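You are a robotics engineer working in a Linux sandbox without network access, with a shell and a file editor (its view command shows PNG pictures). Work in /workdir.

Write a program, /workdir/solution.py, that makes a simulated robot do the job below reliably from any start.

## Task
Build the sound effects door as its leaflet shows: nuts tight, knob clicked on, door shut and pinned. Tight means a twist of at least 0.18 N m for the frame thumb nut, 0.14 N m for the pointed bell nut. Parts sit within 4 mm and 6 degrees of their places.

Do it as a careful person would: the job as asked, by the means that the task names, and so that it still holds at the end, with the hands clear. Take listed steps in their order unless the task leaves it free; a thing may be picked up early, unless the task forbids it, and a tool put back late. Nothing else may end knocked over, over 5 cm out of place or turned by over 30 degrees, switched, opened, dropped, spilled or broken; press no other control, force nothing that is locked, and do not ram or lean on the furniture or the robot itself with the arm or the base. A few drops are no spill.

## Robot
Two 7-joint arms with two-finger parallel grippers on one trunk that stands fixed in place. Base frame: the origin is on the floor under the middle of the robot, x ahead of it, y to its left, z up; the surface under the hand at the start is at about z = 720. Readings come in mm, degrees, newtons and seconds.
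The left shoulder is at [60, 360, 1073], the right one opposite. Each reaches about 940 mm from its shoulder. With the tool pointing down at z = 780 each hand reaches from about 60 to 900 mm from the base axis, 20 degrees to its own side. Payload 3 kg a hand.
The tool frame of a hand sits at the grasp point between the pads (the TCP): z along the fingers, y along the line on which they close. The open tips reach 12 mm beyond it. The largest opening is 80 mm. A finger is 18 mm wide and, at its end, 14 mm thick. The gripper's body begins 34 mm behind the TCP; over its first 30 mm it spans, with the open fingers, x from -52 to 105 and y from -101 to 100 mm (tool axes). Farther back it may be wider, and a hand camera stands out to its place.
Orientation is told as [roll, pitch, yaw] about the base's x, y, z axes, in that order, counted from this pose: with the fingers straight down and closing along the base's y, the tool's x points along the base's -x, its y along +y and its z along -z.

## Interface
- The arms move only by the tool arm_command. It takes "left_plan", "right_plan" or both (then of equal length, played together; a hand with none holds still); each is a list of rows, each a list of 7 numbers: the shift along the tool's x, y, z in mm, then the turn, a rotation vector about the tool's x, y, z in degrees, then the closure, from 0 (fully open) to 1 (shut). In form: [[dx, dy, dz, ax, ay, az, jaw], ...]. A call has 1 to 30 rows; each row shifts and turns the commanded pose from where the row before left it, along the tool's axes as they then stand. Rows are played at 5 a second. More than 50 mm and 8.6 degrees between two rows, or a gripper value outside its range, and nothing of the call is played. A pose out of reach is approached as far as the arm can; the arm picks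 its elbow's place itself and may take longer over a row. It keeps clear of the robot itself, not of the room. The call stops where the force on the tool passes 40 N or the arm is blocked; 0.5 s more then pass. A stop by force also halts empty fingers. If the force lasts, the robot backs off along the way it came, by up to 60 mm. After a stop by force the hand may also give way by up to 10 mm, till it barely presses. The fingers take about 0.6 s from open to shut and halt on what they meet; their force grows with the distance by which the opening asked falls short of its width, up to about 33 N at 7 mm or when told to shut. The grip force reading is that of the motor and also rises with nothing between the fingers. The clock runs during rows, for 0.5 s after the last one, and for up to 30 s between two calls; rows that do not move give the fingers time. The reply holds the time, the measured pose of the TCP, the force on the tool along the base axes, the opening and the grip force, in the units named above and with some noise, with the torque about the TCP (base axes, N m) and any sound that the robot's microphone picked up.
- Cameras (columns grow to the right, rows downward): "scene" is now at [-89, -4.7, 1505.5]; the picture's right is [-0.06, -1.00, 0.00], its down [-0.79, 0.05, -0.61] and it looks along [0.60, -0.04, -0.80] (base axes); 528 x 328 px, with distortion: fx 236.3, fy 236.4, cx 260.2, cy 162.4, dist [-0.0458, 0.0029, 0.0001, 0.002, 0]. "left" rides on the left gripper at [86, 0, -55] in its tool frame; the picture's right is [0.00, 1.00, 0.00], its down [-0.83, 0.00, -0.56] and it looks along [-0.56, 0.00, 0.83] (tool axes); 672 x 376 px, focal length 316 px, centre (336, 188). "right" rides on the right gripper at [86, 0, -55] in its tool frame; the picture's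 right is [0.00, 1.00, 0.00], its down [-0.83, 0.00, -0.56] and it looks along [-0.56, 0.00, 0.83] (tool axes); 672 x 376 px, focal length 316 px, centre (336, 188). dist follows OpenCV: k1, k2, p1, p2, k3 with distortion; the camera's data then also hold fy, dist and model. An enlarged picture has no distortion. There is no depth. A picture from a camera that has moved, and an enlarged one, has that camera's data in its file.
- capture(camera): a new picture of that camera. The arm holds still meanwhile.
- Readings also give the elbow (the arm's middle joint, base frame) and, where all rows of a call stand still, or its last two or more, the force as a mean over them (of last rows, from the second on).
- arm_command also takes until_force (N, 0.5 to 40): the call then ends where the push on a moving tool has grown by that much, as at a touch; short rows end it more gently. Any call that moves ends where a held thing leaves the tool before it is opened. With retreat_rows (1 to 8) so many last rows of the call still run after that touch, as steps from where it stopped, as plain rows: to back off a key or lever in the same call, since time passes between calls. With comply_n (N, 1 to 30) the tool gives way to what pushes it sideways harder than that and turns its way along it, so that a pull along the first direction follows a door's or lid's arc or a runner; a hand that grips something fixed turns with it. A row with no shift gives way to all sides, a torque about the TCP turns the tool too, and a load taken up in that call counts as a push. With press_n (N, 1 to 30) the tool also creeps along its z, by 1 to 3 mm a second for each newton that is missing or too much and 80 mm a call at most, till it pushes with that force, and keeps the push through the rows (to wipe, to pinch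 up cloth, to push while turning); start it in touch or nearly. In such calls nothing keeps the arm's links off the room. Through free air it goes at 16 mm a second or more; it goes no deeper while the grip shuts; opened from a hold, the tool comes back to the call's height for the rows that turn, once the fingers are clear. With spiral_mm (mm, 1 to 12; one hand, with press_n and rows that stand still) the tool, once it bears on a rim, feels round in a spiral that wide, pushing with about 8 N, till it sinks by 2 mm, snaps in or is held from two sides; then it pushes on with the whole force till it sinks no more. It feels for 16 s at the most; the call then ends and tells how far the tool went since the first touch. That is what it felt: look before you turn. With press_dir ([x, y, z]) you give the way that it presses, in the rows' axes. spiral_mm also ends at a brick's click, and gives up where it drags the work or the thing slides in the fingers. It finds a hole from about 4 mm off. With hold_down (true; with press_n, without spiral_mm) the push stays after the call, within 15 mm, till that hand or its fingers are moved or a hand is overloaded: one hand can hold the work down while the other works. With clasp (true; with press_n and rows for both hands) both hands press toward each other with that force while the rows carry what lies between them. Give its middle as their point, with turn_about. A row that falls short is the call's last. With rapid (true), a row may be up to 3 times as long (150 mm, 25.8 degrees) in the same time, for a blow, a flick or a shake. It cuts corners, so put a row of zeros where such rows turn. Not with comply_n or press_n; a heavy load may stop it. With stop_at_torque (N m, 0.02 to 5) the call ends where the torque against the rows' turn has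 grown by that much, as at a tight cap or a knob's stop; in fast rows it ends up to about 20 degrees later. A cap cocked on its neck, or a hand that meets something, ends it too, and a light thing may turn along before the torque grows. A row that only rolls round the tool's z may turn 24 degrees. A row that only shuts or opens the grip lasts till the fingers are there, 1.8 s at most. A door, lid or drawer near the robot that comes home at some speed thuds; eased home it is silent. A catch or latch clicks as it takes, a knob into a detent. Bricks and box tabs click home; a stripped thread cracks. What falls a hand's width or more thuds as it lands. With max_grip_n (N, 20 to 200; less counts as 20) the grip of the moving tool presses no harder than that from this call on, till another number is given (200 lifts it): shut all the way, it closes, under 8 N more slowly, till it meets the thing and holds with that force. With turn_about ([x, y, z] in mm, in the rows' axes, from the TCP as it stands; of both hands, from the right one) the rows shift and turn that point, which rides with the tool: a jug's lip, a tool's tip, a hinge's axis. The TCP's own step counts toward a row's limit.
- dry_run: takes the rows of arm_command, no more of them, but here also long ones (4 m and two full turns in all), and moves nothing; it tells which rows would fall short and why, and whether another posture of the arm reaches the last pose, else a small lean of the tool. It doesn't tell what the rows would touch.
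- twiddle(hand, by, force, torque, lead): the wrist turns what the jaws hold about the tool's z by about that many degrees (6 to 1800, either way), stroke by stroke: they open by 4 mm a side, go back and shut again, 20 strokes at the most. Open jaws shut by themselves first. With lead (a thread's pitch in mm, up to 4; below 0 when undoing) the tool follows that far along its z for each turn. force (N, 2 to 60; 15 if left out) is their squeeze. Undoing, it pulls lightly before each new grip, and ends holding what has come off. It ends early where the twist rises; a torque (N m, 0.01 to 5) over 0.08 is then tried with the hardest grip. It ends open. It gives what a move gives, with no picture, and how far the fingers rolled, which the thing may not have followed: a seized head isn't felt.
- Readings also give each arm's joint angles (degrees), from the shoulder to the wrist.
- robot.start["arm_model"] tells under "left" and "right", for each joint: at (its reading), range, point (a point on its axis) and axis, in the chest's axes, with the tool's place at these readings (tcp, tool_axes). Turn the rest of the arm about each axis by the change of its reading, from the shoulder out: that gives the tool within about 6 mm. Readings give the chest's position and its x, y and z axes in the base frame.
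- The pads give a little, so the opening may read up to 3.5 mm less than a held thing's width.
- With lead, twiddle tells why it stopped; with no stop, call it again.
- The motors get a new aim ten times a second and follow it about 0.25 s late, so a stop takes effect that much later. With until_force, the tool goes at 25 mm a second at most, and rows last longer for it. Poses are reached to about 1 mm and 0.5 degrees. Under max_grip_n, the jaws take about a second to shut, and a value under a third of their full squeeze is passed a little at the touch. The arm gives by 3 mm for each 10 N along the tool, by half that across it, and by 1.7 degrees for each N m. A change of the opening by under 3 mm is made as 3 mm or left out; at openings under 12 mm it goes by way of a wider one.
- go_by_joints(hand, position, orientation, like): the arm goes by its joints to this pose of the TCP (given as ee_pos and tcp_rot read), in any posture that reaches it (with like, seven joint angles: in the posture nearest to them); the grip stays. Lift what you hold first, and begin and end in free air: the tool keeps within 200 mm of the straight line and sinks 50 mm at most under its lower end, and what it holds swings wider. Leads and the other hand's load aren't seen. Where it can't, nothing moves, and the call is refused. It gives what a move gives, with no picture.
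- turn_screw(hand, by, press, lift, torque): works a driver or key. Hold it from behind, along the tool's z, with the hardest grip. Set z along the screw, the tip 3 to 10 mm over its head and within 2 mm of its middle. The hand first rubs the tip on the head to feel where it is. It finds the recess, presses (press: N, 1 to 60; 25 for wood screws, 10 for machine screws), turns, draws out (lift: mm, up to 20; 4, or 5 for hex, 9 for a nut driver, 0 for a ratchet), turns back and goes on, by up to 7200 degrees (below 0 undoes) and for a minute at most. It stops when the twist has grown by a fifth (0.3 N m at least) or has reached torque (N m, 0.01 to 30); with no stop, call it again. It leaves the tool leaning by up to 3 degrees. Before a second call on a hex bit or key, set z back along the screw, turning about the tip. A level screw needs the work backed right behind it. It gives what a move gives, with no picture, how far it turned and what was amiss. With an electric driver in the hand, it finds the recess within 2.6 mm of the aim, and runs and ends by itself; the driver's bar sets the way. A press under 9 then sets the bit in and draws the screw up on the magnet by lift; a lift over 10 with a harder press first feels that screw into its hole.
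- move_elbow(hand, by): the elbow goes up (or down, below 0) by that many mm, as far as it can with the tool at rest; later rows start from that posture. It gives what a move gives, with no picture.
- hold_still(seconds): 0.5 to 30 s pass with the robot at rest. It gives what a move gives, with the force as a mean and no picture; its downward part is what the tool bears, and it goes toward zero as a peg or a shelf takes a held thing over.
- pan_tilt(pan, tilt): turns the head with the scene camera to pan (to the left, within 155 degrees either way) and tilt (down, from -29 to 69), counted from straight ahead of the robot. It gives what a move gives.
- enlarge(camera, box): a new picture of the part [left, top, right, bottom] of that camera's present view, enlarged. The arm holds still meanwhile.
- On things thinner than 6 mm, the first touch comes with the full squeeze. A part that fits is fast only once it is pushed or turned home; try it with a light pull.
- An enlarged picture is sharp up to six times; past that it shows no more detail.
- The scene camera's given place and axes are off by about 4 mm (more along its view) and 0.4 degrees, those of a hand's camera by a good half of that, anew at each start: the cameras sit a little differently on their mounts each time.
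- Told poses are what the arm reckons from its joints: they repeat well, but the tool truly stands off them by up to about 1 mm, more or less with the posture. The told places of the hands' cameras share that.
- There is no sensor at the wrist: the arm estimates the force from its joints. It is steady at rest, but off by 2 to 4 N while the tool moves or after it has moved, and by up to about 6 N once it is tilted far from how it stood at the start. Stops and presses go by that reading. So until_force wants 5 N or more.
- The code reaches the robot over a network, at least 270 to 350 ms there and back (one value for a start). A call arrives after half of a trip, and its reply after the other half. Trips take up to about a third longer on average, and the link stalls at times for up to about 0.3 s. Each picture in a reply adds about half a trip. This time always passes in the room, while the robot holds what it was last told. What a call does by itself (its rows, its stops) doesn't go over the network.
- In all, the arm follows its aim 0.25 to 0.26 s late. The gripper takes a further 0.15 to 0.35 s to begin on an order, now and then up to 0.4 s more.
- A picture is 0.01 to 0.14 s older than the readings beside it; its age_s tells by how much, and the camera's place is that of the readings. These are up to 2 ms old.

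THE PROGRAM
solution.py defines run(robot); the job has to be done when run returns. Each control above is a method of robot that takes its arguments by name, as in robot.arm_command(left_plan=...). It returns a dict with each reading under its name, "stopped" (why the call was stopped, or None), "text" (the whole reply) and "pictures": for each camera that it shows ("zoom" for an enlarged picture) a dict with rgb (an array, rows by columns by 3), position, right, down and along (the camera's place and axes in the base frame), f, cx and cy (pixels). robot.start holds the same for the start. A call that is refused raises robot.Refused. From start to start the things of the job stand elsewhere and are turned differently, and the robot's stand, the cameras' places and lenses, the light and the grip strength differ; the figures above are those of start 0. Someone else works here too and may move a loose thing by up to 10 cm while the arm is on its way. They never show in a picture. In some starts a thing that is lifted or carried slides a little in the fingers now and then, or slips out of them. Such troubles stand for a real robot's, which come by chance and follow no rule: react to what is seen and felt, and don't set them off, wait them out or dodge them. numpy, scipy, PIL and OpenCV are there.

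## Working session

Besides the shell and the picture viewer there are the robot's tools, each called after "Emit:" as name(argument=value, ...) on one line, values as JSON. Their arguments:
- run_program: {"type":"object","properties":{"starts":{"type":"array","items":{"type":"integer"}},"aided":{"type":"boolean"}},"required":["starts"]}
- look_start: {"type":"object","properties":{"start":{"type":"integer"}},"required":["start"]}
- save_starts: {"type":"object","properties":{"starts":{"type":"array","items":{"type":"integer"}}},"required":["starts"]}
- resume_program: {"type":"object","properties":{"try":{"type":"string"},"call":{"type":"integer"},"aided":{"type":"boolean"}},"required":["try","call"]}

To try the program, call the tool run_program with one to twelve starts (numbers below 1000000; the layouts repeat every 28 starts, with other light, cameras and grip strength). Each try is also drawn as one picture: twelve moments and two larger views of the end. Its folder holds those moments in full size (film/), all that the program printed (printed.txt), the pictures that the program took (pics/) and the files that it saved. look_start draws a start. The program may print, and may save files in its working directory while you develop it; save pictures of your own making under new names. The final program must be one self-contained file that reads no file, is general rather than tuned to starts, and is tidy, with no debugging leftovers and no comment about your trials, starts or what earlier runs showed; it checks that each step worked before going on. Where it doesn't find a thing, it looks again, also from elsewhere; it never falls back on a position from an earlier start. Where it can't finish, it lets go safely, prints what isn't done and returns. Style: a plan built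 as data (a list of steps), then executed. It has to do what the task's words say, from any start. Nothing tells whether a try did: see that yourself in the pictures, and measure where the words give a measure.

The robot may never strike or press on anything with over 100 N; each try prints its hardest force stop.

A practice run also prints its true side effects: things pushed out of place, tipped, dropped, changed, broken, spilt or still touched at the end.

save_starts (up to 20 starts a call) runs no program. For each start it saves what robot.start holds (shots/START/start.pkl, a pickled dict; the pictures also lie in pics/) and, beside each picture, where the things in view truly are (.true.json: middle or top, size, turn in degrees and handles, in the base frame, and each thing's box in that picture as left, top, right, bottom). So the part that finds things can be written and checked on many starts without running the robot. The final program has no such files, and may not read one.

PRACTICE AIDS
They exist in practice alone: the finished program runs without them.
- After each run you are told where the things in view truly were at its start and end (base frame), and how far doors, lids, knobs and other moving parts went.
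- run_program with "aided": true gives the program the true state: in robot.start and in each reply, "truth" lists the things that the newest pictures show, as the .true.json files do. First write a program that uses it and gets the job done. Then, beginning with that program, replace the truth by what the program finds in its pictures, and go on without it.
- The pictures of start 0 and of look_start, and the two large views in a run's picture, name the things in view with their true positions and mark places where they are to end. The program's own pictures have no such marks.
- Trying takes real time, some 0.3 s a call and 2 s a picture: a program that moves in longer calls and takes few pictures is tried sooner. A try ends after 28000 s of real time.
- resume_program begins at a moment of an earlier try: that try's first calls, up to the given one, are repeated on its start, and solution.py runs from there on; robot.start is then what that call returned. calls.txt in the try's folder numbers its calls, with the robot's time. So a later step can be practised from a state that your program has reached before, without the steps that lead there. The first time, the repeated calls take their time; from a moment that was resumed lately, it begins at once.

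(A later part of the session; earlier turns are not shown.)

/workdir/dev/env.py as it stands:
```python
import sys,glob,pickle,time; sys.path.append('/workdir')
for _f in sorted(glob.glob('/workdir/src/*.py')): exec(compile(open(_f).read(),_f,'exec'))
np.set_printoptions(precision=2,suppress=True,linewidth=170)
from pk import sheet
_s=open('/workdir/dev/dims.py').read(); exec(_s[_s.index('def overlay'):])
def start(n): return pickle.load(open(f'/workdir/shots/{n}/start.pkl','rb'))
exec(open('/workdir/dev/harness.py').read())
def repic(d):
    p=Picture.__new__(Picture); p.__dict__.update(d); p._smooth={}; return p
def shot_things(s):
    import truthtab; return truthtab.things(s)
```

```bash
cd /workdir && cat src/40_* src/45_* src/47_*
```

```text
# ---------------------------------------------------------------- pictures

OVERVIEW_FOCUS = 1000.0


def told_pose(data):
    axes = Rotation.from_matrix(np.array([data["right"], data["down"], data["along"]]).T)
    return frame(axes.as_matrix(), data["position"])


def stitched(tiles):
    """The data of one picture that is pieced together from overlapping enlargements, each with its own exposure."""
    whole, centre = np.zeros((900, 1500, 3), np.float32), np.array([750, 570])
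    for tile in tiles:
        scale = OVERVIEW_FOCUS / tile["f"]
        warp = np.c_[np.eye(2) * scale, centre - 0.5 - np.array([tile["cx"] - 0.5, tile["cy"] - 0.5]) * scale]
        piece = cv2.warpAffine(tile["rgb"], warp, (1500, 900), flags=cv2.INTER_CUBIC) + np.float32(0.1)
        inside = cv2.warpAffine(np.ones(tile["rgb"].shape[:2], np.uint8), warp, (1500, 900))
        inside = cv2.erode(inside, np.ones((7, 7))) > 0
        shared = inside & (whole[..., 1] > 0)
        gain = np.median(whole[shared] / np.maximum(piece[shared], 1)) if shared.any() else 1
        whole[inside & ~shared] = piece[inside & ~shared] * gain
    return {"rgb": np.clip(whole, 0, 255), "f": OVERVIEW_FOCUS, "cx": centre[0], "cy": centre[1]}


class Picture:
    """A picture without distortion.

    Its camera sits at lens on a carrier (a tool, or the head) that stood at stance;
    blockers are the solids of the robot at that moment.
    """

    def __init__(self, data, camera, stance, lens, blockers):
        self.camera, self.stance, self.lens, self.blockers = camera, stance, lens, blockers
        self.rgb, self.eye = data["rgb"], stance @ lens
        self.f, self.centre = data["f"], np.array([data["cx"], data["cy"]]) - 0.5
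        self.size = np.array(self.rgb.shape[1::-1])
        self._smooth = {}

    def project(self, points):
        return self.pixels(apply(inv(self.eye), points))

    def pixels(self, local):
        return local[..., :2] / np.maximum(local[..., 2:], 1.0) * self.f + self.centre

    def shows(self, pixels, border=0):
        return np.all((pixels >= border) & (pixels <= self.size - 1 - border), axis=-1)

    def smooth(self, sigma):
        if sigma not in self._smooth:
            lifted = np.sqrt(self.rgb.astype(np.float32) + 12) * 22
            self._smooth[sigma] = cv2.GaussianBlur(lifted, (0, 0), sigma)
        return self._smooth[sigma]

    def edges_near(self, pixels, normals, reach):
        """Offsets and strengths of the strongest colour steps along each normal."""
        step = max(0.5, reach / 16)
        image = self.smooth(0.7 if step < 1 else 1.4)
        offsets = np.arange(-reach - 2 * step, reach + 2.1 * step, step)
        tangents = normals[:, ::-1] * (1, -1)
        profile = 0
        for slide in (-1.5, 0, 1.5):
            at = (pixels + slide * tangents)[:, None] + offsets[None, :, None] * normals[:, None]
            profile = profile + cv2.remap(image, at.astype(np.float32), None, cv2.INTER_CUBIC,
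                                          borderMode=cv2.BORDER_REPLICATE) / 3
        slope = np.linalg.norm(profile[:, 2:] - profile[:, :-2], axis=2) / (2 * min(step, 1.0))
        before, middle, after = slope[:, :-2], slope[:, 1:-1], slope[:, 2:]
        strength = np.where((middle >= before) & (middle > after), middle, 0)
        between = 0.5 * (after - before) / np.maximum(2 * middle - before - after, 1e-6)
        best = np.argsort(-strength, axis=1)[:, :4]
        found = offsets[2:-2] + step * np.clip(between, -0.5, 0.5)
        return np.take_along_axis(found, best, 1), np.take_along_axis(strength, best, 1)


# ---------------------------------------------------------------- fitting shapes to pictures


class Unknown:
    """A pose to be refined, with the spread (mm, degrees, own axes) of its first guess."""

    def __init__(self, pose, spread):
        self.guess, self.pose = pose, pose
        self.stiffness = np.diag(1 / np.square(np.maximum(spread, 1e-3)))
        self.error = np.array(spread, float)


def chain_pose(chain):
    """The product of a list of poses and unknown poses."""
    pose = np.eye(4)
    for link in chain:
        pose = pose @ getattr(link, "pose", link)
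    return pose


def chain_slopes(chain, points, directions):
    """How far each unknown's twist moves the points along the directions."""
    pose = np.eye(4)
    for link in chain:
        pose = pose @ getattr(link, "pose", link)
        if isinstance(link, Unknown):
            arm, along = apply(inv(pose), points), directions @ pose[:3, :3]
            yield link, np.c_[along, np.radians(np.cross(arm, along))]


class Match:
    """The visible edges of one shape in one picture, and the colour steps found near them."""

    def __init__(self, picture, eye_chain, shape, chain, solids, reach_mm):
        self.picture, self.eye_chain, self.chain = picture, eye_chain, chain
        eye, pose = chain_pose(eye_chain), chain_pose(chain)
        points, tangents, weights = shape.contour(apply(inv(pose), eye[:3, 3]))
        local = apply(inv(eye) @ pose, points)
        keep = np.flatnonzero((local[:, 2] > 20) & picture.shows(picture.pixels(local), 5))
        self.mm = np.median(local[keep, 2]) / picture.f if len(keep) else 1.0
        stride = max(1, int(3 * self.mm / Shape.PITCH), len(keep) // 700)
        keep = keep[::stride]
        keep = keep[~hidden(apply(pose, points[keep]), eye[:3, 3], solids)]
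        self.points, self.weights, self.runs = points[keep], weights[keep], np.abs(tangents[keep]).argmax(axis=1)
        if len(keep):
            self.origins = picture.pixels(local[keep])
            ahead = picture.pixels(apply(inv(eye) @ pose, self.points + 0.1 * tangents[keep]))
            self.normals = unit(ahead - self.origins)[:, ::-1] * (1, -1)
            self.reach = float(np.clip(reach_mm / self.mm, 2.5, 48))
            self.offsets, strengths = picture.edges_near(self.origins, self.normals, self.reach)
            self.trust = strengths ** 2 / (strengths ** 2 + 25) * (strengths > 2.5)
            self.trust *= np.sqrt(strengths / np.maximum(strengths[:, :1], 1e-6))

    def misses(self):
        """How far (pixels) each found step lies from where its edge is now expected."""
        local = apply(inv(chain_pose(self.eye_chain)) @ chain_pose(self.chain), self.points)
        moved = dot(self.picture.pixels(local) - self.origins, self.normals)
        return self.offsets - moved[:, None], local

    def equations(self, narrowing):
        misses, local = self.misses()
        width = max(self.reach * narrowing, 0.8, 0.12 / self.mm)
        fits = self.trust / (1 + (misses / width) ** 2) ** 2
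        pick = np.argmax(fits, axis=1)[:, None]
        miss, weight = np.take_along_axis(misses, pick, 1)[:, 0], np.take_along_axis(fits, pick, 1)[:, 0]
        eye, pose = chain_pose(self.eye_chain), chain_pose(self.chain)
        per_mm = np.c_[self.normals, -dot(self.normals, local[:, :2]) / local[:, 2]] * self.picture.f / local[:, 2:]
        points, directions = apply(pose, self.points), per_mm @ eye[:3, :3].T
        slopes = [*chain_slopes(self.chain, points, directions),
                  *chain_slopes(self.eye_chain, points, -directions)]
        noise = 0.4 + 0.15 / self.mm
        return slopes, miss, weight * self.weights * min(1.0, 150 / len(miss)) / noise ** 2

    def biases(self):
        """The errors (pixels) that all samples share: small shifts of the outline, and its swelling."""
        outward = self.origins - self.origins.mean(axis=0)
        swell = dot(outward, self.normals) / max(np.sqrt(dot(outward, outward).mean()), 1.0)
        return np.c_[0.08 * self.normals, 0.25 * swell] / self.mm

    def agreement(self):
        """For the edges along each of the shape's axes, the weight of those found where expected, and of all."""
        close = np.abs(self.misses()[0]) < max(1.0, 0.35 / self.mm)
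        found = np.any(close & (self.trust > 0.3), axis=1)
        return np.array([np.bincount(self.runs, weights, 3) for weights in (self.weights * found, self.weights)])


def share_found(matches):
    """The share of a shape's edges that were found; many edges that run one way don't outweigh the others."""
    found, expected = sum((match.agreement() for match in matches), np.zeros((2, 3)))
    fair = 1 / np.maximum(expected, 25)
    return found @ fair / max(expected @ fair, 0.4)


def fit(views, items, blockers=(), reaches=(5, 2.5, 1.2, 0.8)):
    """Refines all unknown poses so that the shapes' edges lie on the pictures' edges.

    views holds (picture, chain of its camera, solids that hide things in it alone, own items),
    items holds (shape, chain). Returns for each item the share of its edges that were found.
    """
    chains = [v[1] for v in views] + [c for v in views for _, c in v[3]] + [c for _, c in items]
    unknowns = list({id(u): u for chain in chains for u in chain if isinstance(u, Unknown)}.values())
    column = {id(u): slice(6 * i, 6 * i + 6) for i, u in enumerate(unknowns)}
    for reach in reaches:
        solids = list(blockers) + [s for shape, chain in items for s in shape.placed(chain_pose(chain))]
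        matches = [(i, Match(picture, eye_chain, shape, chain, solids + extra, reach))
                   for picture, eye_chain, extra, own in views
                   for i, (shape, chain) in enumerate(list(items) + list(own))]
        matches = [(i, match) for i, match in matches if len(match.points)]
        for narrowing in (0.8, 0.5, 0.35, 0.25, 0.2, 0.2):
            normal, pull = np.zeros((6 * len(unknowns),) * 2), np.zeros(6 * len(unknowns))
            for u in unknowns:
                normal[column[id(u)], column[id(u)]] = u.stiffness
                pull[column[id(u)]] = -u.stiffness @ twist(inv(u.guess) @ u.pose)
            for _, match in matches:
                slopes, miss, weight = match.equations(narrowing)
                rows = np.zeros((len(miss), len(pull)))
                for u, slope in slopes:
                    rows[:, column[id(u)]] += slope
                biases = match.biases()
                shared = biases.T * weight
                weighted = rows.T * weight - (shared @ rows).T @ np.linalg.solve(np.eye(3) + shared @ biases, shared)
                normal += weighted @ rows
                pull += weighted @ miss
            step = np.linalg.solve(normal, pull)
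            for u in unknowns:
                u.pose = u.pose @ from_twist(step[column[id(u)]])
    errors = np.sqrt(np.diag(np.linalg.inv(normal)))
    for u in unknowns:
        u.error = errors[column[id(u)]]
    return [share_found([match for j, match in matches if j == i]) for i in range(len(items))]



# ---------------------------------------------------------------- finding things by colour and outline

NOT_FOUND = (0.0, None, None)
ANY = (-999, 999)
TEAK, BEECH = (ANY, (0, 59), (0.2, 9)), (ANY, (55, 86), (0.22, 9))
PAINTS = {  # ranges of lightness, hue and saturation, all counted from the table's own colour
    "table": ((-0.7, 0.3), ANY, (-1, 0.045)),
    "plain": ((-0.8, 9), ANY, (-1, 0.22)),
    "leaflet": ((0.1, 9), ANY, (0.03, 0.2)),
    "plinth": TEAK, "door rest": TEAK, "pin block": TEAK,
    "hinge post": BEECH, "latch post": BEECH, "lintel": BEECH,
    "door": ((-9, -0.2), (68, 175), (0.18, 9)),
    "bell nut": (ANY, (68, 90), (0.5, 9)),
    "pin": (ANY, (-15, 25), (0.4, 9)),
    "thumb nut": ((-9, -0.4), ANY, (-1, 0.2)),
    "knob": ((-0.15, 9), (0, 110), (0.045, 0.32)),
    "dome": ((-0.8, 9), (0, 110), (0.03, 0.2)),
}


def ground(middle, radius, spacing):
    """Points of the table's plane within a circle."""
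    ticks = np.arange(-radius, radius + 1, spacing)
    x, y = (axis.ravel() for axis in np.meshgrid(ticks, ticks))
    return np.c_[x + middle[0], y + middle[1], 0 * x + TABLE_Z][np.hypot(x, y) <= radius]


class Search:
    """Looks for things that rest on the table in one picture, whose middle shows mostly the table."""

    def __init__(self, picture):
        self.picture, self.maps = picture, {}
        self.middle = picture.eye[:3, 3] + picture.eye[:3, 2] * (TABLE_Z - picture.eye[2, 3]) / picture.eye[2, 2]
        bare = ground(self.middle, 220, 6)
        logs = np.log(cv2.GaussianBlur(picture.rgb.astype(np.float32), (0, 0), 1.2) + 6)
        tints = np.dstack([logs.mean(axis=2), logs[..., 0] - logs[..., 1], logs[..., 1] - logs[..., 2]])
        bare = bare[~hidden(bare, picture.eye[:3, 3], picture.blockers)]
        samples = np.array([self.read(tint, bare, np.nan) for tint in tints.transpose(2, 0, 1)]).T
        samples = np.vstack([samples[np.isfinite(samples[:, 0])], [[4.8, 0.03, 0.05]] * 20])
        for _ in range(2):
            off_colour = np.hypot(*(samples - np.median(samples, axis=0)).T[1:])
            samples = samples[np.argsort(off_colour)[:len(samples) * 2 // 3]]
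        light, red, yellow = (tints - np.median(samples, axis=0)).transpose(2, 0, 1)
        self.measures = light, np.degrees(np.arctan2(yellow, red)), np.hypot(red, yellow)

    def read(self, image, points, beyond):
        """The image's values where the points show."""
        return self.lookup(image, apply(inv(self.picture.eye), points), beyond)

    def lookup(self, image, local, beyond):
        pixels = np.where(local[..., 2:] > 20, self.picture.pixels(local), -1).astype(np.float32)
        rows = np.resize(pixels, (pixels.size // 2048 + 1, 1024, 2))
        values = cv2.remap(image.astype(np.float32, copy=False), rows, None, cv2.INTER_NEAREST, borderValue=beyond)
        return values.ravel()[:pixels.size // 2].reshape(pixels.shape[:-1])

    def painted(self, kind):
        """For each pixel, from 0 to 1, how well it matches the paint of this kind of thing."""
        if kind not in self.maps:
            margins = [np.minimum(measure - low, high - measure) / softness
                       for measure, (low, high), softness in zip(self.measures, PAINTS[kind], (0.2, 6, 0.03))]
            self.maps[kind] = np.clip(np.min(margins, axis=0) + 0.5, 0, 1).astype(np.float32)
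            if kind == "knob":  # its neck is of brass
                self.maps[kind] = np.maximum(self.maps[kind], 0.7 * self.painted("bell nut"))
        return self.maps[kind]

    def edge_distances(self):
        """For each of eight directions, how far every pixel is from an edge that runs about that way."""
        slopes = [cv2.Sobel(self.picture.smooth(1.0), cv2.CV_32F, *order) for order in ((1, 0), (0, 1))]
        strongest = np.hypot(*slopes).argmax(axis=2)[..., None]
        across, down = (np.take_along_axis(slope, strongest, 2)[..., 0] for slope in slopes)
        edges, bins = cv2.Canny(np.int16(across), np.int16(down), 16, 34, L2gradient=True) > 0, np.arctan2(down, across) * 8 / np.pi
        return [cv2.distanceTransform(np.uint8(~(edges & (np.abs((bins - k + 4) % 8 - 4) < 0.9))), cv2.DIST_L2, 3)
                for k in range(8)]

    def colour_scores(self, stencil, kind, places, yaw):
        """How well a thing at each place would cover its paint, with the bare table round it."""
        to_eye, paint = inv(self.picture.eye), self.painted(kind)
        local = np.float32(apply(to_eye, places))[:, None]
        inside, around = (local + np.float32(points @ (to_eye @ turn(Z, yaw))[:3, :3].T) for points in stencil)
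        return (self.lookup(paint, inside, 0.4).mean(axis=1)
                + 0.3 * self.lookup(self.painted("table") - paint, around, 0).mean(axis=1))

    def paint_scores(self, thing, poses, solids):
        """How well a thing would cover its paint in each of many like poses."""
        eye = self.picture.eye
        seen = ~hidden(apply(poses[0], thing.body), eye[:3, 3], solids + self.picture.blockers)
        paint = self.lookup(self.painted(thing.kind), apply_each(inv(eye) @ poses, thing.body[seen]), np.nan)
        return np.nansum(paint, axis=1) / np.maximum(np.isfinite(paint).sum(axis=1), len(seen) / 3)

    def outline_scores(self, thing, poses, tolerance, solids):
        """How near to the picture's edges a thing's edges would lie in each of many poses like the first."""
        eye, pose = self.picture.eye, poses[0]
        points, tangents, _ = thing.shape.contour(apply(inv(pose), eye[:3, 3]))
        few = np.arange(0, len(points), len(points) // 160 + 1)
        few = few[~hidden(apply(pose, points[few]), eye[:3, 3], thing.shape.placed(pose) + solids)]
        run = np.subtract(*(self.picture.project(apply(pose, ends[few])) for ends in (points + tangents, points)))
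        bins = np.rint(np.arctan2(run[:, 0], -run[:, 1]) * 8 / np.pi) % 8
        local, reach = apply_each(inv(eye) @ poses, points[few]), tolerance * self.picture.f
        misses = [self.lookup(self.edge_distances[k], local[:, bins == k], np.nan) * local[:, bins == k, 2] / reach
                  for k in range(8)]
        return np.nan_to_num(np.maximum(1 - np.hstack(misses), 0), nan=0.4).sum(axis=1) / max(len(few), 30)

    def guesses(self, thing, rest, area, solids):
        """The likeliest spots of a thing, first by its paint and then by its outline, and how coarse they are."""
        stencil, eye = (apply(rest, thing.body), thing.surround(rest)), self.picture.eye[:3, 3]
        size = np.linalg.norm(stencil[1], axis=1).max()
        spacing = float(np.clip(size / 9, 3, 14))
        yaws, places = thing.yaws(rest, 4 if size > 200 else 6 if size > 60 else 10), area(spacing)
        centres = places + stencil[0][:, 2].mean() * Z
        to_paint = cv2.distanceTransform(np.uint8(self.painted(thing.kind) < 0.7), cv2.DIST_L2, 3)
        near = self.read(to_paint, centres, 0) * np.linalg.norm(centres - eye, axis=1) / self.picture.f < size / 2
        near &= self.picture.shows(self.picture.project(centres))
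        places = places[near][~hidden(centres[near], eye, solids + self.picture.blockers)]
        scores, spots = np.array([self.colour_scores(stencil, thing.kind, places, yaw) for yaw in yaws]), []
        least, moves = max(0.45, scores.max(initial=0) - 0.35), ground((0, 0), 3.5 * spacing, spacing / 2) - TABLE_Z * Z
        moves = moves[np.argsort(np.linalg.norm(moves, axis=1))]
        for _ in range(14):
            if scores.max(initial=0) <= least:
                break
            place = places[scores.max(axis=0).argmax()]
            close = np.linalg.norm(places - place, axis=1) < 3.2 * spacing
            by_yaw, cases = scores[:, close].max(axis=1), []
            for yaw in yaws[by_yaw > by_yaw.max() - 0.25]:
                around = frame(np.tile(turn(Z, yaw)[:3, :3], (len(moves), 1, 1)), place + moves)
                both = (self.colour_scores(stencil, thing.kind, place + moves, yaw) / 2
                        + self.outline_scores(thing, around @ rest, spacing * 0.8, solids))
                cases.append((both.max(), around[both.argmax()]))
            spots += best_first(cases)[:3]
            scores[:, close] = 0
        return [spot for _, spot in best_first(spots)[:7]], spacing

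    def judge(self, thing, rest, spot, spacing, solids, lean):
        """From 0 to 1 how well the picture bears a guess out, and the pose that it refines to."""
        chain = [Unknown(spot, (spacing, spacing, 1.5 + lean, 0.1 + lean, 0.1 + lean, 8)), rest]
        view = (self.picture, [self.picture.eye], self.picture.blockers, [])
        reaches = np.maximum(np.multiply((0.6, 0.3, 0.15, 0), spacing), 1.2)
        share, = fit([view], [(thing.shape, chain)], solids, reaches)
        pose = chain_pose(chain)
        return share * min(1.0, 0.25 + self.paint_scores(thing, pose[None], solids)[0]), pose

    def find(self, thing, rests, middle, radius, others, table, lean):
        """The score, pose and rest for each place within a circle at which the thing seems to be, the best first.

        It may be off its rest by about lean (mm and degrees). What lies right against the leaflet
        counts for less: it may be one of the leaflet's drawings.
        """
        solids, found = [solid for other in others for solid in other.solids()], [NOT_FOUND]
        in_the_way = [other for other in others if other.firm or not lean]
        points = np.vstack([other.points() for other in in_the_way] + [[0, 0, 1e4]])
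        printed = cKDTree(np.vstack([other.points()[:, :2] for other in others if other.kind == "leaflet"] + [[0, 0]]))

        def area(floor, spacing):
            places = ground(middle, radius, spacing)
            places = places[table.margin(places) > -30]
            if floor > TABLE_Z + 20:
                places = places[near_to(points[np.abs(points[:, 2] - floor) < 30], places, thing.size / 2)]
            return places[~near_to(points[points[:, 2] > floor + 5], places, 8)]

        for rest in rests:
            floor = TABLE_Z + apply(rest, thing.skin)[:, 2].min()
            spots, spacing = self.guesses(thing, rest, functools.partial(area, floor), solids)
            for spot in spots:
                score, pose = self.judge(thing, rest, spot, spacing, solids, lean)
                if not overlaps(thing, pose, in_the_way, 3 + lean):
                    by_leaflet = printed.query(apply(pose, thing.skin[::3])[:, :2])[0].min() < 12
                    found.append((score * (0.75 if by_leaflet else 1), pose, rest))
        return best_first(found)


def best_first(cases):
    return sorted(cases, key=lambda case: -case[0])


def near_to(points, places, distance):
    """Which places lie within a distance of any of the points, seen from above."""
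    return cKDTree(points[:, :2]).query(places[:, :2], distance_upper_bound=distance)[0] < distance


def overlaps(thing, pose, others, depth):
    """Whether a thing at a pose would stick so deep in one of the others."""
    points = apply(pose, thing.skin[::3])
    return any(distance_to(apply(inv(at), points), *solid).min() < -depth for other in others for at, *solid in other.solids())


def climb(thing, pose, searches, solids):
    """Moves a guess, free in all ways, to where several pictures bear it out best."""
    scatter = np.diag(np.square([6 + thing.size / 16] * 3 + [12] * 3))
    for tolerance in np.geomspace(4 + thing.size / 20, 1.5, 10):
        steps = np.vstack([np.zeros(6), CHANCE.multivariate_normal(np.zeros(6), scatter, 500)])
        middle = pose @ shift(thing.centre)
        poses = middle @ from_twist(steps) @ shift(-thing.centre)
        scores = sum(search.outline_scores(thing, poses, tolerance, solids) + search.paint_scores(thing, poses, solids)
                     for search in searches)
        best = steps[np.argsort(-scores)[:20]]
        pose, scatter = middle @ from_twist(best.mean(axis=0)) @ shift(-thing.centre), np.cov(best.T) + scatter / 6
    return pose


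class Table:
    """How far the table reaches, and what stands on it that is no part of the job."""

    CELL, CORNER, CELLS = 4.0, np.array([100.0, -1100.0]), (350, 550)

    def __init__(self, search):
        self.clutter = np.zeros((0, 3))
        x, y = np.indices(self.CELLS) * self.CELL + self.CORNER[:, None, None]
        self.grid = np.dstack([x, y, 0 * x + TABLE_Z])
        grey = cv2.morphologyEx(np.uint8(search.read(search.painted("table"), self.grid, 0) > 0.5),
                                cv2.MORPH_OPEN, np.ones((4, 4)))
        _, labels, stats, _ = cv2.connectedComponentsWithStats(grey, connectivity=4)
        largest = np.uint8(labels == 1 + np.argmax(stats[1:, cv2.CC_STAT_AREA], keepdims=True))
        top = cv2.fillConvexPoly(0 * grey, cv2.convexHull(cv2.findNonZero(largest)), 1)
        self.margins = self.CELL * (cv2.distanceTransform(top, cv2.DIST_L2, 3) - cv2.distanceTransform(1 - top, cv2.DIST_L2, 3))

    def margin(self, points):
        """How far inside the table's edge the points lie."""
        cells = np.clip(np.rint((points[..., :2] - self.CORNER) / self.CELL), 0, np.subtract(self.CELLS, 1)).astype(int)
        return self.margins[cells[..., 0], cells[..., 1]]

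    def note_clutter(self, search, solids):
        """Whatever is coloured or dark beside the known solids counts as a heap, the wider the higher."""
        picture = search.picture
        taken = (search.read(search.painted("plain"), self.grid, 1) < 0.5) & (self.margins > 25)
        taken[taken] = ~hidden(self.grid[taken], picture.eye[:3, 3], solids + picture.blockers, 12)
        taken = cv2.morphologyEx(np.uint8(taken), cv2.MORPH_CLOSE, np.ones((4, 4)))
        heights = 8 + 1.5 * self.CELL * cv2.distanceTransform(taken, cv2.DIST_L2, 3)
        self.clutter = (self.grid + np.minimum(heights, 60)[..., None] * Z)[taken > 0][::2]

    def clear_round(self, points):
        self.clutter = self.clutter[~near_to(points, self.clutter, 20)]
```

```bash
cd /workdir && cat dev/lib.py dev/pp.py dev/lg.py dev/resume.py; ls runs | tail -20; cat runs/029_start22/log.txt | cut -c1-220 | grep -n "dome\|==" | head -80
```

```text
exec(open('/workdir/dev/env.py').read())
class Fake:
    def __init__(s): s.start=start(0); s.n=0
def load(run):
    return pickle.load(open(glob.glob(f'/workdir/runs/{run}*')[0]+'/dev.pkl','rb'))
def cell_at(S):
    f=Fake(); f.start={**f.start,**S['readings']}; c=Cell(f); set_state(c,S); return c
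def pics_of(m):
    P=[unpack(d) for d in m['pictures']]
    for a in P:
        for b in P:
            if np.allclose(a.stance,b.stance): a.stance=b.stance
    return P
def draw(im,p,c,names,col):
    solids=[s for t in c.known() for s in t.solids()]+p.blockers
    for n in names:
        t=c[n]
        if t.pose is None: continue
        pts,_,w=t.shape.contour(apply(inv(t.pose),p.eye[:3,3])); pts=apply(t.pose,pts)
        pts=pts[~hidden(pts,p.eye[:3,3],solids)]
        for u,v in p.project(pts)[::2]:
            if 0<=u<im.shape[1]-1 and 0<=v<im.shape[0]-1: im[int(round(v)),int(round(u))]=col
def show(D,ids,out='v/a.png',cols=2,scale=1,only=None):
    I={}
    for i in ids:
        m=D['meas'][i]; a,b=cell_at(m['state']),cell_at(m['after'])
        for k,d in enumerate(m['pictures']):
            if only and k not in only: continue
            p=unpack(d); im=p.rgb.copy(); draw(im,p,a,m['things'],(255,0,0)); draw(im,p,b,m['things'],(0,255,0)); I[f'm{i}.{k} {p.camera}']=dict(rgb=im)
    sheet(I,list(I),out,cols,True,scale)
def plot(c,extra=(),out='v/a.png',marks=()):
    sets=[(c.room().points[:-1],(0,0,0))]+[(skin(every(a.solids(j)),14),col) for a,j,col in extra]+list(marks)
    im=np.full((520,1200,3),255,np.uint8); k=.42
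    if c.table and hasattr(c.table,'margins'): sets.append((c.table.grid[np.abs(c.table.margins-60)<3],(0,200,200)))
    for P,col in sets:
        for u,v in((330-k*P[:,1],510-k*P[:,0]),(700+k*P[:,0],510-k*(P[:,2]-600))):
            ok=(u>0)&(u<1199)&(v>0)&(v<519); im[v[ok].astype(int),u[ok].astype(int)]=col
    cv2.imwrite(out,im)
B,G,Rd=(255,0,0),(0,160,0),(0,0,255)
def refind(D,i):
    f=D['finds'][i]; c=cell_at(f['state']); p=unpack(f['pic']); p.lens=f['lens']; p.eye=p.stance@p.lens; S=Search(p)
    return c,S,f,sightings(c,S,c[f['thing']],f['rests'],f['middle'],f['radius'],f.get('lean',0))
import sys,glob,cv2,numpy as np
d=glob.glob(f'/workdir/runs/{sys.argv[1]}*')[0]; ims=[]
for n in sys.argv[3:]:
    f=min(glob.glob(f'{d}/pics/*.png'),key=lambda f:abs(int(f.split('/')[-1].split('_')[0])-int(n)-.1)); im=cv2.resize(cv2.imread(f),(448,251)); cv2.putText(im,f.split('/')[-1][:-4],(3,14),0,.5,(0,0,255),1); ims.append(im)
k=int(sys.argv[2]); ims+=[0*ims[0]]*(-len(ims)%k)
cv2.imwrite('/workdir/v/a.png',np.vstack([np.hstack(ims[i:i+k]) for i in range(0,len(ims),k)]))
import pickle,glob,sys
d=pickle.load(open(glob.glob(f'/workdir/runs/{sys.argv[1]}*')[0]+'/dev.pkl','rb'))
lo,hi=int(sys.argv[2]),int(sys.argv[3]) if len(sys.argv)>3 else 10**6
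for n,c,kw,r in d['log']:
    if lo<=n<=hi and c not in('capture','enlarge'):
        for h in 'left','right':
            if h+'_plan' in kw or kw.get('hand')==h:
                print(n,c[:7],h[0],len(kw.get(h+'_plan',[])),r.get('clock'),*[r.get(h+'_'+k) for k in('ee_pos','tcp_rot','grip_width','grip_force','ft_force','ft_torque')],{k:v for k,v in kw.items() if not k.endswith('plan') and k not in('hand','like','position','orientation')} or '')
import sys,pickle,zlib,base64,glob
d=glob.glob(f'/workdir/runs/{sys.argv[1]}*')[0]; D=pickle.load(open(d+'/dev.pkl','rb')); S=D['states'][sys.argv[2]]; S['scene']=D['scene']
if sys.argv[2].startswith('recover'): print('NOTE: resumes at the action; recover is forced'); S['recover']=True
open('/workdir/solution.py','a').write(f'\nRESUME={base64.b64encode(zlib.compress(pickle.dumps(S)))!r}\n'); print(d.split('/')[-1],'call',S['n'])
026_start6
026_start7
026_start8
027_start10
027_start11
027_start3
027_start9
028_start9
029_start14
029_start15
029_start16
029_start17
029_start18
029_start19
029_start20
029_start21
029_start22
029_start23
029_start24
029_start25
13:  [12] f12 scene dome 0.86/0.41 [896.3 164.2 729.4] [899.0, 161.0, 729.0] yaw -172.0 tilt 0
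20:  [43] f19 left dome 0.90/0.26 [898.4 161.3 729.7] [899.0, 161.0, 729.0] yaw -172.0 tilt 0
22:  fetch dome l35 1.2
23:  [60] m0 l2 dome 0.92 
25:[63] Trouble with the step 'put the dome on': the left hand has not got the dome.
26:== recover 63 call 63 t=200 cpu=80
28:  fetch dome l45 1.7
29:  [79] m2 l2 dome 0.91 
31:[82] Trouble with the step 'put the dome on': the left hand has not got the dome.
32:== recover 82 call 82 t=247 cpu=97
34:  fetch dome l35 2.0
35:  [98] m4 l2 dome 0.94 
37:[101] Trouble with the step 'put the dome on': the left hand has not got the dome.
38:== recover 101 call 101 t=293 cpu=112
40:  fetch dome l45 2.3
41:  [117] m6 l2 dome 0.86 
43:[120] Trouble with the step 'put the dome on': the left hand has not got the dome.
44:== recover 120 call 120 t=338 cpu=127
46:  fetch dome l45 2.7
47:  [136] m8 l2 dome 0.81 [-5.6 -3.7 0.1 0.0 0.0 0.2] 
49:[139] Trouble with the step 'put the dome on': the left hand has not got the dome.
50:== recover 139 call 139 t=377 cpu=137
52:  fetch dome l35 3.3
53:  [155] m10 l2 dome 0.25 UNSEEN
54:[155] Trouble with the step 'put the dome on': the dome is not where it was.
55:== recover 155 call 155 t=416 cpu=152
57:  [177] f20 scene dome 0.71/0.52 [915.9 153.8 729.6] [917.0, 153.0, 729.0] yaw -168.0 tilt 0
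58:  [181] f21 left dome 0.66/0.52 [917.1 153.7 729.1] [917.0, 153.0, 729.0] yaw -168.0 tilt 0
59:  [184] f22 left dome 0.84/0.72 [917.3 153.2 730.4] [917.0, 153.0, 729.0] yaw -168.0 tilt 0
60:  [185] x0 EXAMINE dome 0.67 rest [917.2 153.7 729.4] up [-0. -0.  1.] | rival 0.50 rest [913.1 156.3 727.8] up [-0.  0. -1.] | true [917.0, 153.0, 729.0] yaw -168.0 tilt 0 8s
61:  [188] f23 left dome 0.33/0.29 [950.7 78.3 734.3] [917.0, 153.0, 729.0] yaw -168.0 tilt 0
62:  [193] f24 left dome 0.19/0.00 [954.7 109.1 769.6] [917.0, 153.0, 729.0] yaw -168.0 tilt 0
63:  [194] x1 EXAMINE dome 0.25 rest [952.8 73.7 729.7] up [ 0. -0. -1.] | rival | true [917.0, 153.0, 729.0] yaw -168.0 tilt 0 2s
64:  [196] f25 left dome 0.87/0.75 [917.1 154.2 726.2] [917.0, 153.0, 729.0] yaw -168.0 tilt 0
65:  [200] f26 right dome 0.00/0.00 False [917.0, 153.0, 729.0] yaw -168.0 tilt 0
66:  [200] x2 EXAMINE dome | rival | true [917.0, 153.0, 729.0] yaw -168.0 tilt 0 0s
67:  [205] f27 left dome 0.19/0.00 [997.5 126.2 731.8] [917.0, 153.0, 729.0] yaw -168.0 tilt 0
68:  [205] x3 EXAMINE dome | rival | true [917.0, 153.0, 729.0] yaw -168.0 tilt 0 0s
69:  [205] f28 scene dome 0.70/0.70 [1391.0 662.0 725.4] [917.0, 153.0, 729.0] yaw -168.0 tilt 0
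70:  [205] x4 EXAMINE dome | rival | true [917.0, 153.0, 729.0] yaw -168.0 tilt 0 0s
71:  [205] x5 EXAMINE dome | rival | true [917.0, 153.0, 729.0] yaw -168.0 tilt 0 0s
72:  [217] f29 scene dome 0.26/0.24 [762.7 179.7 767.5] [917.0, 153.0, 729.0] yaw -168.0 tilt 0
78:== recover 229 call 229 t=576 cpu=181
90:== recover 285 call 285 t=698 cpu=203
97:== recover 313 call 313 t=761 cpu=211
102:== fit hinge post call 336 t=797 cpu=217
106:== recover 339 call 339 t=814 cpu=218
112:  [368] m28 l2 dome 0.91 
117:== recover 376 call 376 t=909 cpu=259
123:  [406] m31 l2 dome 0.93 [4.1 3.0 0.0 0.0 0.0 -0.0] 
135:== fit latch post call 450 t=1077 cpu=301
144:== fit door call 481 t=1149 cpu=312
153:== fit knob call 517 t=1218 cpu=320
163:== shut door call 564 t=1313 cpu=332
164:== fit pin call 564 t=1313 cpu=335
172:== recover 589 call 589 t=1379 cpu=339
185:== fit lintel call 646 t=1504 cpu=365
195:== fit first nut call 688 t=1601 cpu=376
207:== recover 722 call 722 t=1818 cpu=383
213:== fit second nut call 745 t=1869 cpu=390
226:== fit dome call 780 t=2087 cpu=401
227:[780] Trouble with the step 'put the dome on': no hand reaches the dome.
228:== recover 780 call 780 t=2087 cpu=404
230:[792] Trouble with the step 'put the dome on': no hand reaches the dome.
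231:== recover 792 call 792 t=2105 cpu=407
233:[802] Trouble with the step 'put the dome on': no hand reaches the dome.
234:== recover 802 call 802 t=2114 cpu=411
236:[812] Trouble with the step 'put the dome on': no hand reaches the dome.
237:== recover 812 call 812 t=2124 cpu=415
239:[822] Trouble with the step 'put the dome on': no hand reaches the dome.
240:== recover 822 call 822 t=2133 cpu=418
242:[832] Trouble with the step 'put the dome on': no hand reaches the dome.
243:== recover 832 call 832 t=2142 cpu=421
245:[842] Trouble with the step 'put the dome on': no hand reaches the dome.
246:== recover 842 call 842 t=2151 cpu=425
248:[852] Trouble with the step 'put the dome on': no hand reaches the dome.
249:[852] Stopping: the step 'put the dome on' is given up.
250:[852] Not done: put the dome on; tighten the bell nut.
251:== end call 852 t=2160 cpu=428
```

```bash
cd /workdir && sed -n 1,135p runs/029_start22/log.txt | cut -c1-200 | grep -v "^  \[.*f2[0-9] " ; python3 dev/lg.py 029_start22 57 140 | cut -c1-200 | grep -B1 -A1 until
```

```text
  [12] f0 scene plinth 0.96/0.79 [630.4 108.6 739.8] [633.0, 104.0, 740.0] yaw -128.0 tilt 0
  [12] f1 scene door 0.88/0.00 [583.2 -187.8 805.6] [575.0, -186.0, 806.0] yaw -134.0 tilt 90
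  [12] f2 scene hinge post 0.92/0.57 [745.1 269.8 737.1] [750.0, 261.0, 741.0] yaw -151.0 tilt 90
  [12] f3 scene latch post 0.92/0.46 [415.8 -23.0 735.0] [420.0, -27.0, 745.0] yaw -133.0 tilt 90
  [12] f4 scene lintel 0.94/0.42 [505.4 -9.5 732.8] [506.0, -11.0, 746.0] yaw -36.0 tilt 0
  [12] f5 scene leaflet 0.63/0.00 [934.3 -83.5 847.2] 
  [12] f6 scene pin block 0.98/0.00 [786.9 48.5 734.8] [788.0, 46.0, 735.0] yaw -135.0 tilt 0
  [12] f7 scene first nut 0.99/0.92 [384.8 -72.5 727.6] [572.0, 214.0, 727.0] yaw 130.0 tilt 0 [386.0, -74.0, 727.0] yaw -32.0 tilt 0
  [12] f8 scene second nut 0.92/0.30 [569.9 216.2 727.7] [572.0, 214.0, 727.0] yaw 130.0 tilt 0 [386.0, -74.0, 727.0] yaw -32.0 tilt 0
  [12] f9 scene bell nut 1.00/0.59 [698.9 -79.9 731.4] [700.0, -82.0, 731.0] yaw 59.0 tilt 0
  [12] f10 scene pin 0.92/0.66 [757.5 -13.4 726.7] [753.0, -18.0, 727.0] yaw 117.0 tilt 90
  [12] f11 scene knob 0.92/0.51 [436.1 127.3 737.5] [438.0, 126.0, 733.0] yaw -113.0 tilt 0
  [12] f12 scene dome 0.86/0.41 [896.3 164.2 729.4] [899.0, 161.0, 729.0] yaw -172.0 tilt 0
  [14] f13 left plinth 1.00/0.38 [633.8 104.9 741.2] [633.0, 104.0, 740.0] yaw -128.0 tilt 0
  [29] f14 right first nut 0.93/0.54 [386.0 -72.9 727.9] [572.0, 214.0, 727.0] yaw 130.0 tilt 0 [386.0, -74.0, 727.0] yaw -32.0 tilt 0
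  [32] f15 left second nut 0.98/0.00 [571.7 213.8 727.8] [572.0, 214.0, 727.0] yaw 130.0 tilt 0 [386.0, -74.0, 727.0] yaw -32.0 tilt 0
  [35] f16 right bell nut 0.98/0.00 [700.0 -82.2 731.2] [700.0, -82.0, 731.0] yaw 59.0 tilt 0
  [37] f17 right pin 0.96/0.64 [759.1 -15.1 726.7] [753.0, -18.0, 727.0] yaw 117.0 tilt 90
  [41] f18 left knob 1.00/0.00 [437.5 125.9 737.6] [438.0, 126.0, 733.0] yaw -113.0 tilt 0
  [43] f19 left dome 0.90/0.26 [898.4 161.3 729.7] [899.0, 161.0, 729.0] yaw -172.0 tilt 0
lenses [-0.8 -0.8 0.0 -0.1 0.0 0.1] [0.8 0.1 1.4 -0.1 0.0 0.1] [0.1 -3.7 -3.9 -0.1 0.2 0.1] clutter 2405
  fetch dome l35 1.2
  [60] m0 l2 dome 0.92 
  [62] arm_command left F=[0.3, -1.4, 0.6] z=740.4 w=58.9 stopped=stopped in row 7 (left hand): the force on the tool changed by as much as was asked; the commanded pose now li
[63] Trouble with the step 'put the dome on': the left hand has not got the dome.
== recover 63 call 63 t=200 cpu=80
  [75] m1 s1 plinth 0.98 
  fetch dome l45 1.7
  [79] m2 l2 dome 0.91 
  [81] arm_command left F=[1.3, -1.1, -2.5] z=761.8 w=58.9 stopped=stopped in row 3 (left hand): the force on the tool changed by as much as was asked; the commanded pose now li
[82] Trouble with the step 'put the dome on': the left hand has not got the dome.
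== recover 82 call 82 t=247 cpu=97
  [94] m3 s1 plinth 0.96 
  fetch dome l35 2.0
  [98] m4 l2 dome 0.94 
  [100] arm_command left F=[1.3, 0.5, -1.3] z=737.7 w=58.9 stopped=stopped in row 7 (left hand): the force on the tool changed by as much as was asked; the commanded pose now li
[101] Trouble with the step 'put the dome on': the left hand has not got the dome.
== recover 101 call 101 t=293 cpu=112
  [113] m5 s1 plinth 0.97 
  fetch dome l45 2.3
  [117] m6 l2 dome 0.86 
  [119] arm_command left F=[1.7, -0.1, -3.0] z=755.5 w=58.9 stopped=stopped in row 4 (left hand): the force on the tool changed by as much as was asked; the commanded pose now li
[120] Trouble with the step 'put the dome on': the left hand has not got the dome.
== recover 120 call 120 t=338 cpu=127
  [132] m7 s1 plinth 0.98 
  fetch dome l45 2.7
  [136] m8 l2 dome 0.81 [-5.6 -3.7 0.1 0.0 0.0 0.2] 
  [138] arm_command left F=[0.6, -0.9, -2.7] z=755.1 w=58.9 stopped=stopped in row 4 (left hand): the force on the tool changed by as much as was asked; the commanded pose now li
[139] Trouble with the step 'put the dome on': the left hand has not got the dome.
== recover 139 call 139 t=377 cpu=137
  [151] m9 s1 plinth 0.99 
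  fetch dome l35 3.3
  [155] m10 l2 dome 0.25 UNSEEN
[155] Trouble with the step 'put the dome on': the dome is not where it was.
== recover 155 call 155 t=416 cpu=152
  [167] m11 s1 plinth 0.96 
  [185] x0 EXAMINE dome 0.67 rest [917.2 153.7 729.4] up [-0. -0.  1.] | rival 0.50 rest [913.1 156.3 727.8] up [-0.  0. -1.] | true [917.0, 153.0, 729.0] yaw -168.0 tilt 0 8s
  [194] x1 EXAMINE dome 0.25 rest [952.8 73.7 729.7] up [ 0. -0. -1.] | rival | true [917.0, 153.0, 729.0] yaw -168.0 tilt 0 2s
  [200] x2 EXAMINE dome | rival | true [917.0, 153.0, 729.0] yaw -168.0 tilt 0 0s
  [205] x3 EXAMINE dome | rival | true [917.0, 153.0, 729.0] yaw -168.0 tilt 0 0s
  [205] x4 EXAMINE dome | rival | true [917.0, 153.0, 729.0] yaw -168.0 tilt 0 0s
  [205] x5 EXAMINE dome | rival | true [917.0, 153.0, 729.0] yaw -168.0 tilt 0 0s
  fetch bell nut r25 0.4
  [222] m12 r2 bell nut 0.85 
  [228] m13 r2 bell nut* 0.84 
  [229] arm_command right F=[1.9, -0.2, -1.7] z=988.2 w=0.0 stopped=stopped in row 10 (right hand): the held thing left the tool; the commanded pose is now the measured one heard: thud
[229] Trouble with the step 'tighten the bell nut': the right arm was stopped: stopped in row 10 (right hand): the held thing left the tool; the commanded pose is now the measured one.
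== recover 229 call 229 t=576 cpu=181
  [241] m14 s1 plinth 0.96 
  [251] f30 scene bell nut 0.92/0.89 [683.9 -123.8 731.2] [685.0, -124.0, 731.0] yaw -24.0 tilt 88
  [254] f31 right bell nut 1.00/0.77 [686.6 -125.2 726.2] [685.0, -124.0, 731.0] yaw -24.0 tilt 88
  [258] f32 right bell nut 0.99/0.86 [685.4 -123.3 732.1] [685.0, -124.0, 731.0] yaw -24.0 tilt 88
  [259] x6 EXAMINE bell nut 0.86 rest [684.8 -123.3 730.8] up [1. 0. 0.] | rival 0.61 rest [686.9 -123.0 731.9] up [0. 0. 1.] | true [685.0, -124.0, 731.0] yaw -24.0 tilt 88 4s
  fetch bell nut r90>l45 2.9
  [264] m15 r2 bell nut 0.91 
  [270] m16 r2 bell nut* 0.94 
  [275] m17 r2 bell nut* 0.96 [0.7 0.1 -0.2 1.1 0.0 -0.1] 
  [280] m18 l2 bell nut* 0.92 
[285] Trouble with the step 'tighten the bell nut': the left hand has not got the bell nut.
== recover 285 call 285 t=698 cpu=203
  [288] m19 r2 bell nut* 1.00 
  [301] m20 s1 plinth 0.95 
  fetch bell nut r90>l53 1.4
  [304] m21 r2 bell nut* 0.97 [1.5 0.1 1.6 0.1 0.3 0.1] 
  [308] m22 l2 bell nut* 0.91 
[313] Trouble with the step 'tighten the bell nut': the left hand has not got the bell nut.
== recover 313 call 313 t=761 cpu=211
  [319] m23 r2 bell nut* 0.94 [-0.6 -0.0 -1.0 -0.6 -0.2 -0.5] 
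  [321] arm_command right F=[0.6, -1.0, -0.4] z=737.8 w=22.4 stopped=stopped in row 9 (right hand): the force on the tool changed by as much as was asked; the commanded pose now l
  [325] m24 r2 bell nut 0.98 [-1.4 -0.9 -0.3 0.1 -0.2 -0.0] 
  [336] m25 s1 plinth 0.95 
== fit hinge post call 336 t=797 cpu=217
  fetch hinge post l90@151 1.3
  [339] m26 l1 hinge post 0.03 UNSEEN
[339] Trouble with the step 'stand the hinge post in its socket': the hinge post is not where it was.
== recover 339 call 339 t=814 cpu=218
  [350] m27 s1 plinth 0.95 
  [360] f33 scene hinge post 0.92/0.78 [835.3 239.6 737.9] [841.0, 233.0, 741.0] yaw -149.0 tilt 90
  [363] f34 left hinge post 0.74/0.72 [841.6 242.4 727.6] [841.0, 233.0, 741.0] yaw -149.0 tilt 90
  [365] f35 left hinge post 0.85/0.69 [836.8 239.3 736.4] [841.0, 233.0, 741.0] yaw -149.0 tilt 90
  [365] x7 EXAMINE hinge post 0.85 rest [837.2 239.9 737.1] up [-0. -1. -0.] | rival 0.61 rest [835.3 238.6 733.3] up [-1.  0. -0.] | true [841.0, 233.0, 741.0] yaw -149.0 tilt 90 19s
  [368] m28 l2 dome 0.91 
  fetch hinge post l110@74>r45@153 1.5
  [372] m29 l1 hinge post 0.96 
  [376] arm_command left F=[1.2, -0.3, -2.2] z=792.8 w=0.0 stopped=stopped in row 7 (left hand): the held thing left the tool; the commanded pose is now the measured one
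[376] Trouble with the step 'stand the hinge post in its socket': the left arm was stopped: stopped in row 7 (left hand): the held thing left the tool; the commanded pose is now the measured one.
== recover 376 call 376 t=909 cpu=259
  [388] m30 s1 plinth 0.95 
  [398] f36 scene hinge post 0.93/0.85 [831.6 237.0 737.7] [837.0, 231.0, 741.0] yaw -155.0 tilt 90
  [401] f37 left hinge post 0.96/0.71 [832.8 237.5 736.9] [837.0, 231.0, 741.0] yaw -155.0 tilt 90
  [403] f38 left hinge post 0.97/0.69 [833.0 236.1 736.9] [837.0, 231.0, 741.0] yaw -155.0 tilt 90
  [403] x8 EXAMINE hinge post 0.96 rest [832.8 237.5 737.1] up [ 0. -1.  0.] | rival 0.75 rest [830.6 236.3 733.2] up [-1. -0.  0.] | true [837.0, 231.0, 741.0] yaw -155.0 tilt 90 20s
  [406] m31 l2 dome 0.93 [4.1 3.0 0.0 0.0 0.0 -0.0] 
  fetch hinge post l110@74>r45@153 1.5
  [409] m32 l1 hinge post 0.97 
  [414] m33 l1 hinge post* 0.96 [1.1 -0.2 -0.8 0.2 -0.2 -0.0] 
  [417] m34 l1 hinge post* 0.98 
  [421] m35 r1 hinge post* 0.92 
  [428] m36 r1 hinge post* 0.91 [0.1 0.0 0.1 0.1 -1.4 -0.1] 
  [432] m37 r2 hinge post* 0.92 
  [441] m38 r6 hinge post* 0.94 
  height 0.4
  [449] m39 r4 hinge post 0.95 
  seat error [-0.1 -0.2 0.2 -0.0 0.1 -0.1] [683.0, 154.0, 842.0] yaw -128.0 tilt 0
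== fit latch post call 450 t=1077 cpu=301
61 arm_com l 4 194.5 [884.4, 166.8, 758.4] [0.0, 35.0, 157.2] 58.9 0.0 [0.7, -0.4, -1.4] [0.02, 0.09, 0.02] 
62 arm_com l 7 197.2 [896.2, 163.2, 740.4] [-0.1, 34.5, 157.2] 58.9 0.0 [0.3, -1.4, 0.6] [0.0, 0.24, 0.03] {'until_force': 7}
63 arm_com l 8 199.6 [854.6, 180.4, 799.9] [-0.4, 35.0, 157.1] 58.9 0.1 [0.6, -0.4, -2.2] [0.23, -0.02, 0.06] 
--
80 arm_com l 4 243.4 [884.8, 175.8, 762.6] [0.0, 44.1, 137.8] 58.9 0.0 [-0.2, -0.9, 12.0] [0.52, 0.93, -0.09] 
81 arm_com l 8 244.8 [885.7, 175.8, 761.8] [0.0, 43.2, 137.9] 58.9 0.2 [1.3, -1.1, -2.5] [0.0, -0.04, 0.0] {'until_force': 7}
82 arm_com l 8 247.4 [846.6, 210.7, 816.5] [-0.1, 43.7, 137.9] 58.9 0.1 [1.5, -2.3, -3.2] [0.19, 0.13, -0.15] 
--
99 arm_com l 4 288.4 [882.7, 165.3, 758.2] [0.2, 35.1, 167.5] 58.9 0.0 [0.4, -0.3, -1.4] [0.01, 0.17, 0.02] 
100 arm_com l 7 290.9 [896.2, 161.4, 737.7] [-0.4, 34.8, 167.8] 58.9 0.1 [1.3, 0.5, -1.3] [0.04, 0.22, 0.03] {'until_force': 7}
101 arm_com l 8 293.4 [853.0, 170.2, 800.2] [-0.4, 35.1, 167.7] 58.9 0.0 [2.0, -1.6, -3.3] [0.3, 0.05, -0.09] 
--
118 arm_com l 4 334.3 [879.5, 179.3, 756.0] [0.2, 44.9, 137.7] 58.9 0.2 [0.0, 1.3, 2.0] [-0.02, 0.48, -0.09] 
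119 arm_com l 7 335.9 [882.7, 177.0, 755.5] [0.1, 44.7, 137.8] 58.9 0.0 [1.7, -0.1, -3.0] [-0.05, 0.21, -0.04] {'until_force': 7}
120 arm_com l 8 338.3 [843.7, 213.0, 808.5] [0.0, 44.8, 137.8] 58.9 0.1 [1.5, -1.7, -4.4] [0.03, 0.02, -0.04] 
--
137 arm_com l 4 373.4 [890.7, 174.6, 756.0] [0.2, 44.9, 137.9] 58.9 0.0 [-0.2, 0.8, 1.6] [-0.1, 0.36, -0.08] 
138 arm_com l 7 375.0 [895.3, 171.3, 755.1] [0.2, 44.5, 137.9] 58.9 0.1 [0.6, -0.9, -2.7] [-0.11, 0.15, -0.04] {'until_force': 7}
139 arm_com l 8 377.4 [856.0, 207.6, 808.5] [0.2, 44.6, 138.0] 58.9 0.0 [1.6, -1.1, -3.8] [0.09, 0.04, -0.19] 
```

```bash
cd /workdir && python3 dev/pp.py 029_start22 3 43 59 60 78 97 116 135 154 181; ls runs/029_start22/ runs/029_start22/film | head -40
```

```text
runs/029_start22/:
calls.txt
dev.pkl
film
film.png
log.txt
pics
printed.txt
solution.py

runs/029_start22/film:
00_0s.png
01_67s.png
02_105s.png
03_239s.png
04_369s.png
05_514s.png
06_708s.png
07_981s.png
08_1276s.png
09_1570s.png
10_1882s.png
11_2164s.png
```

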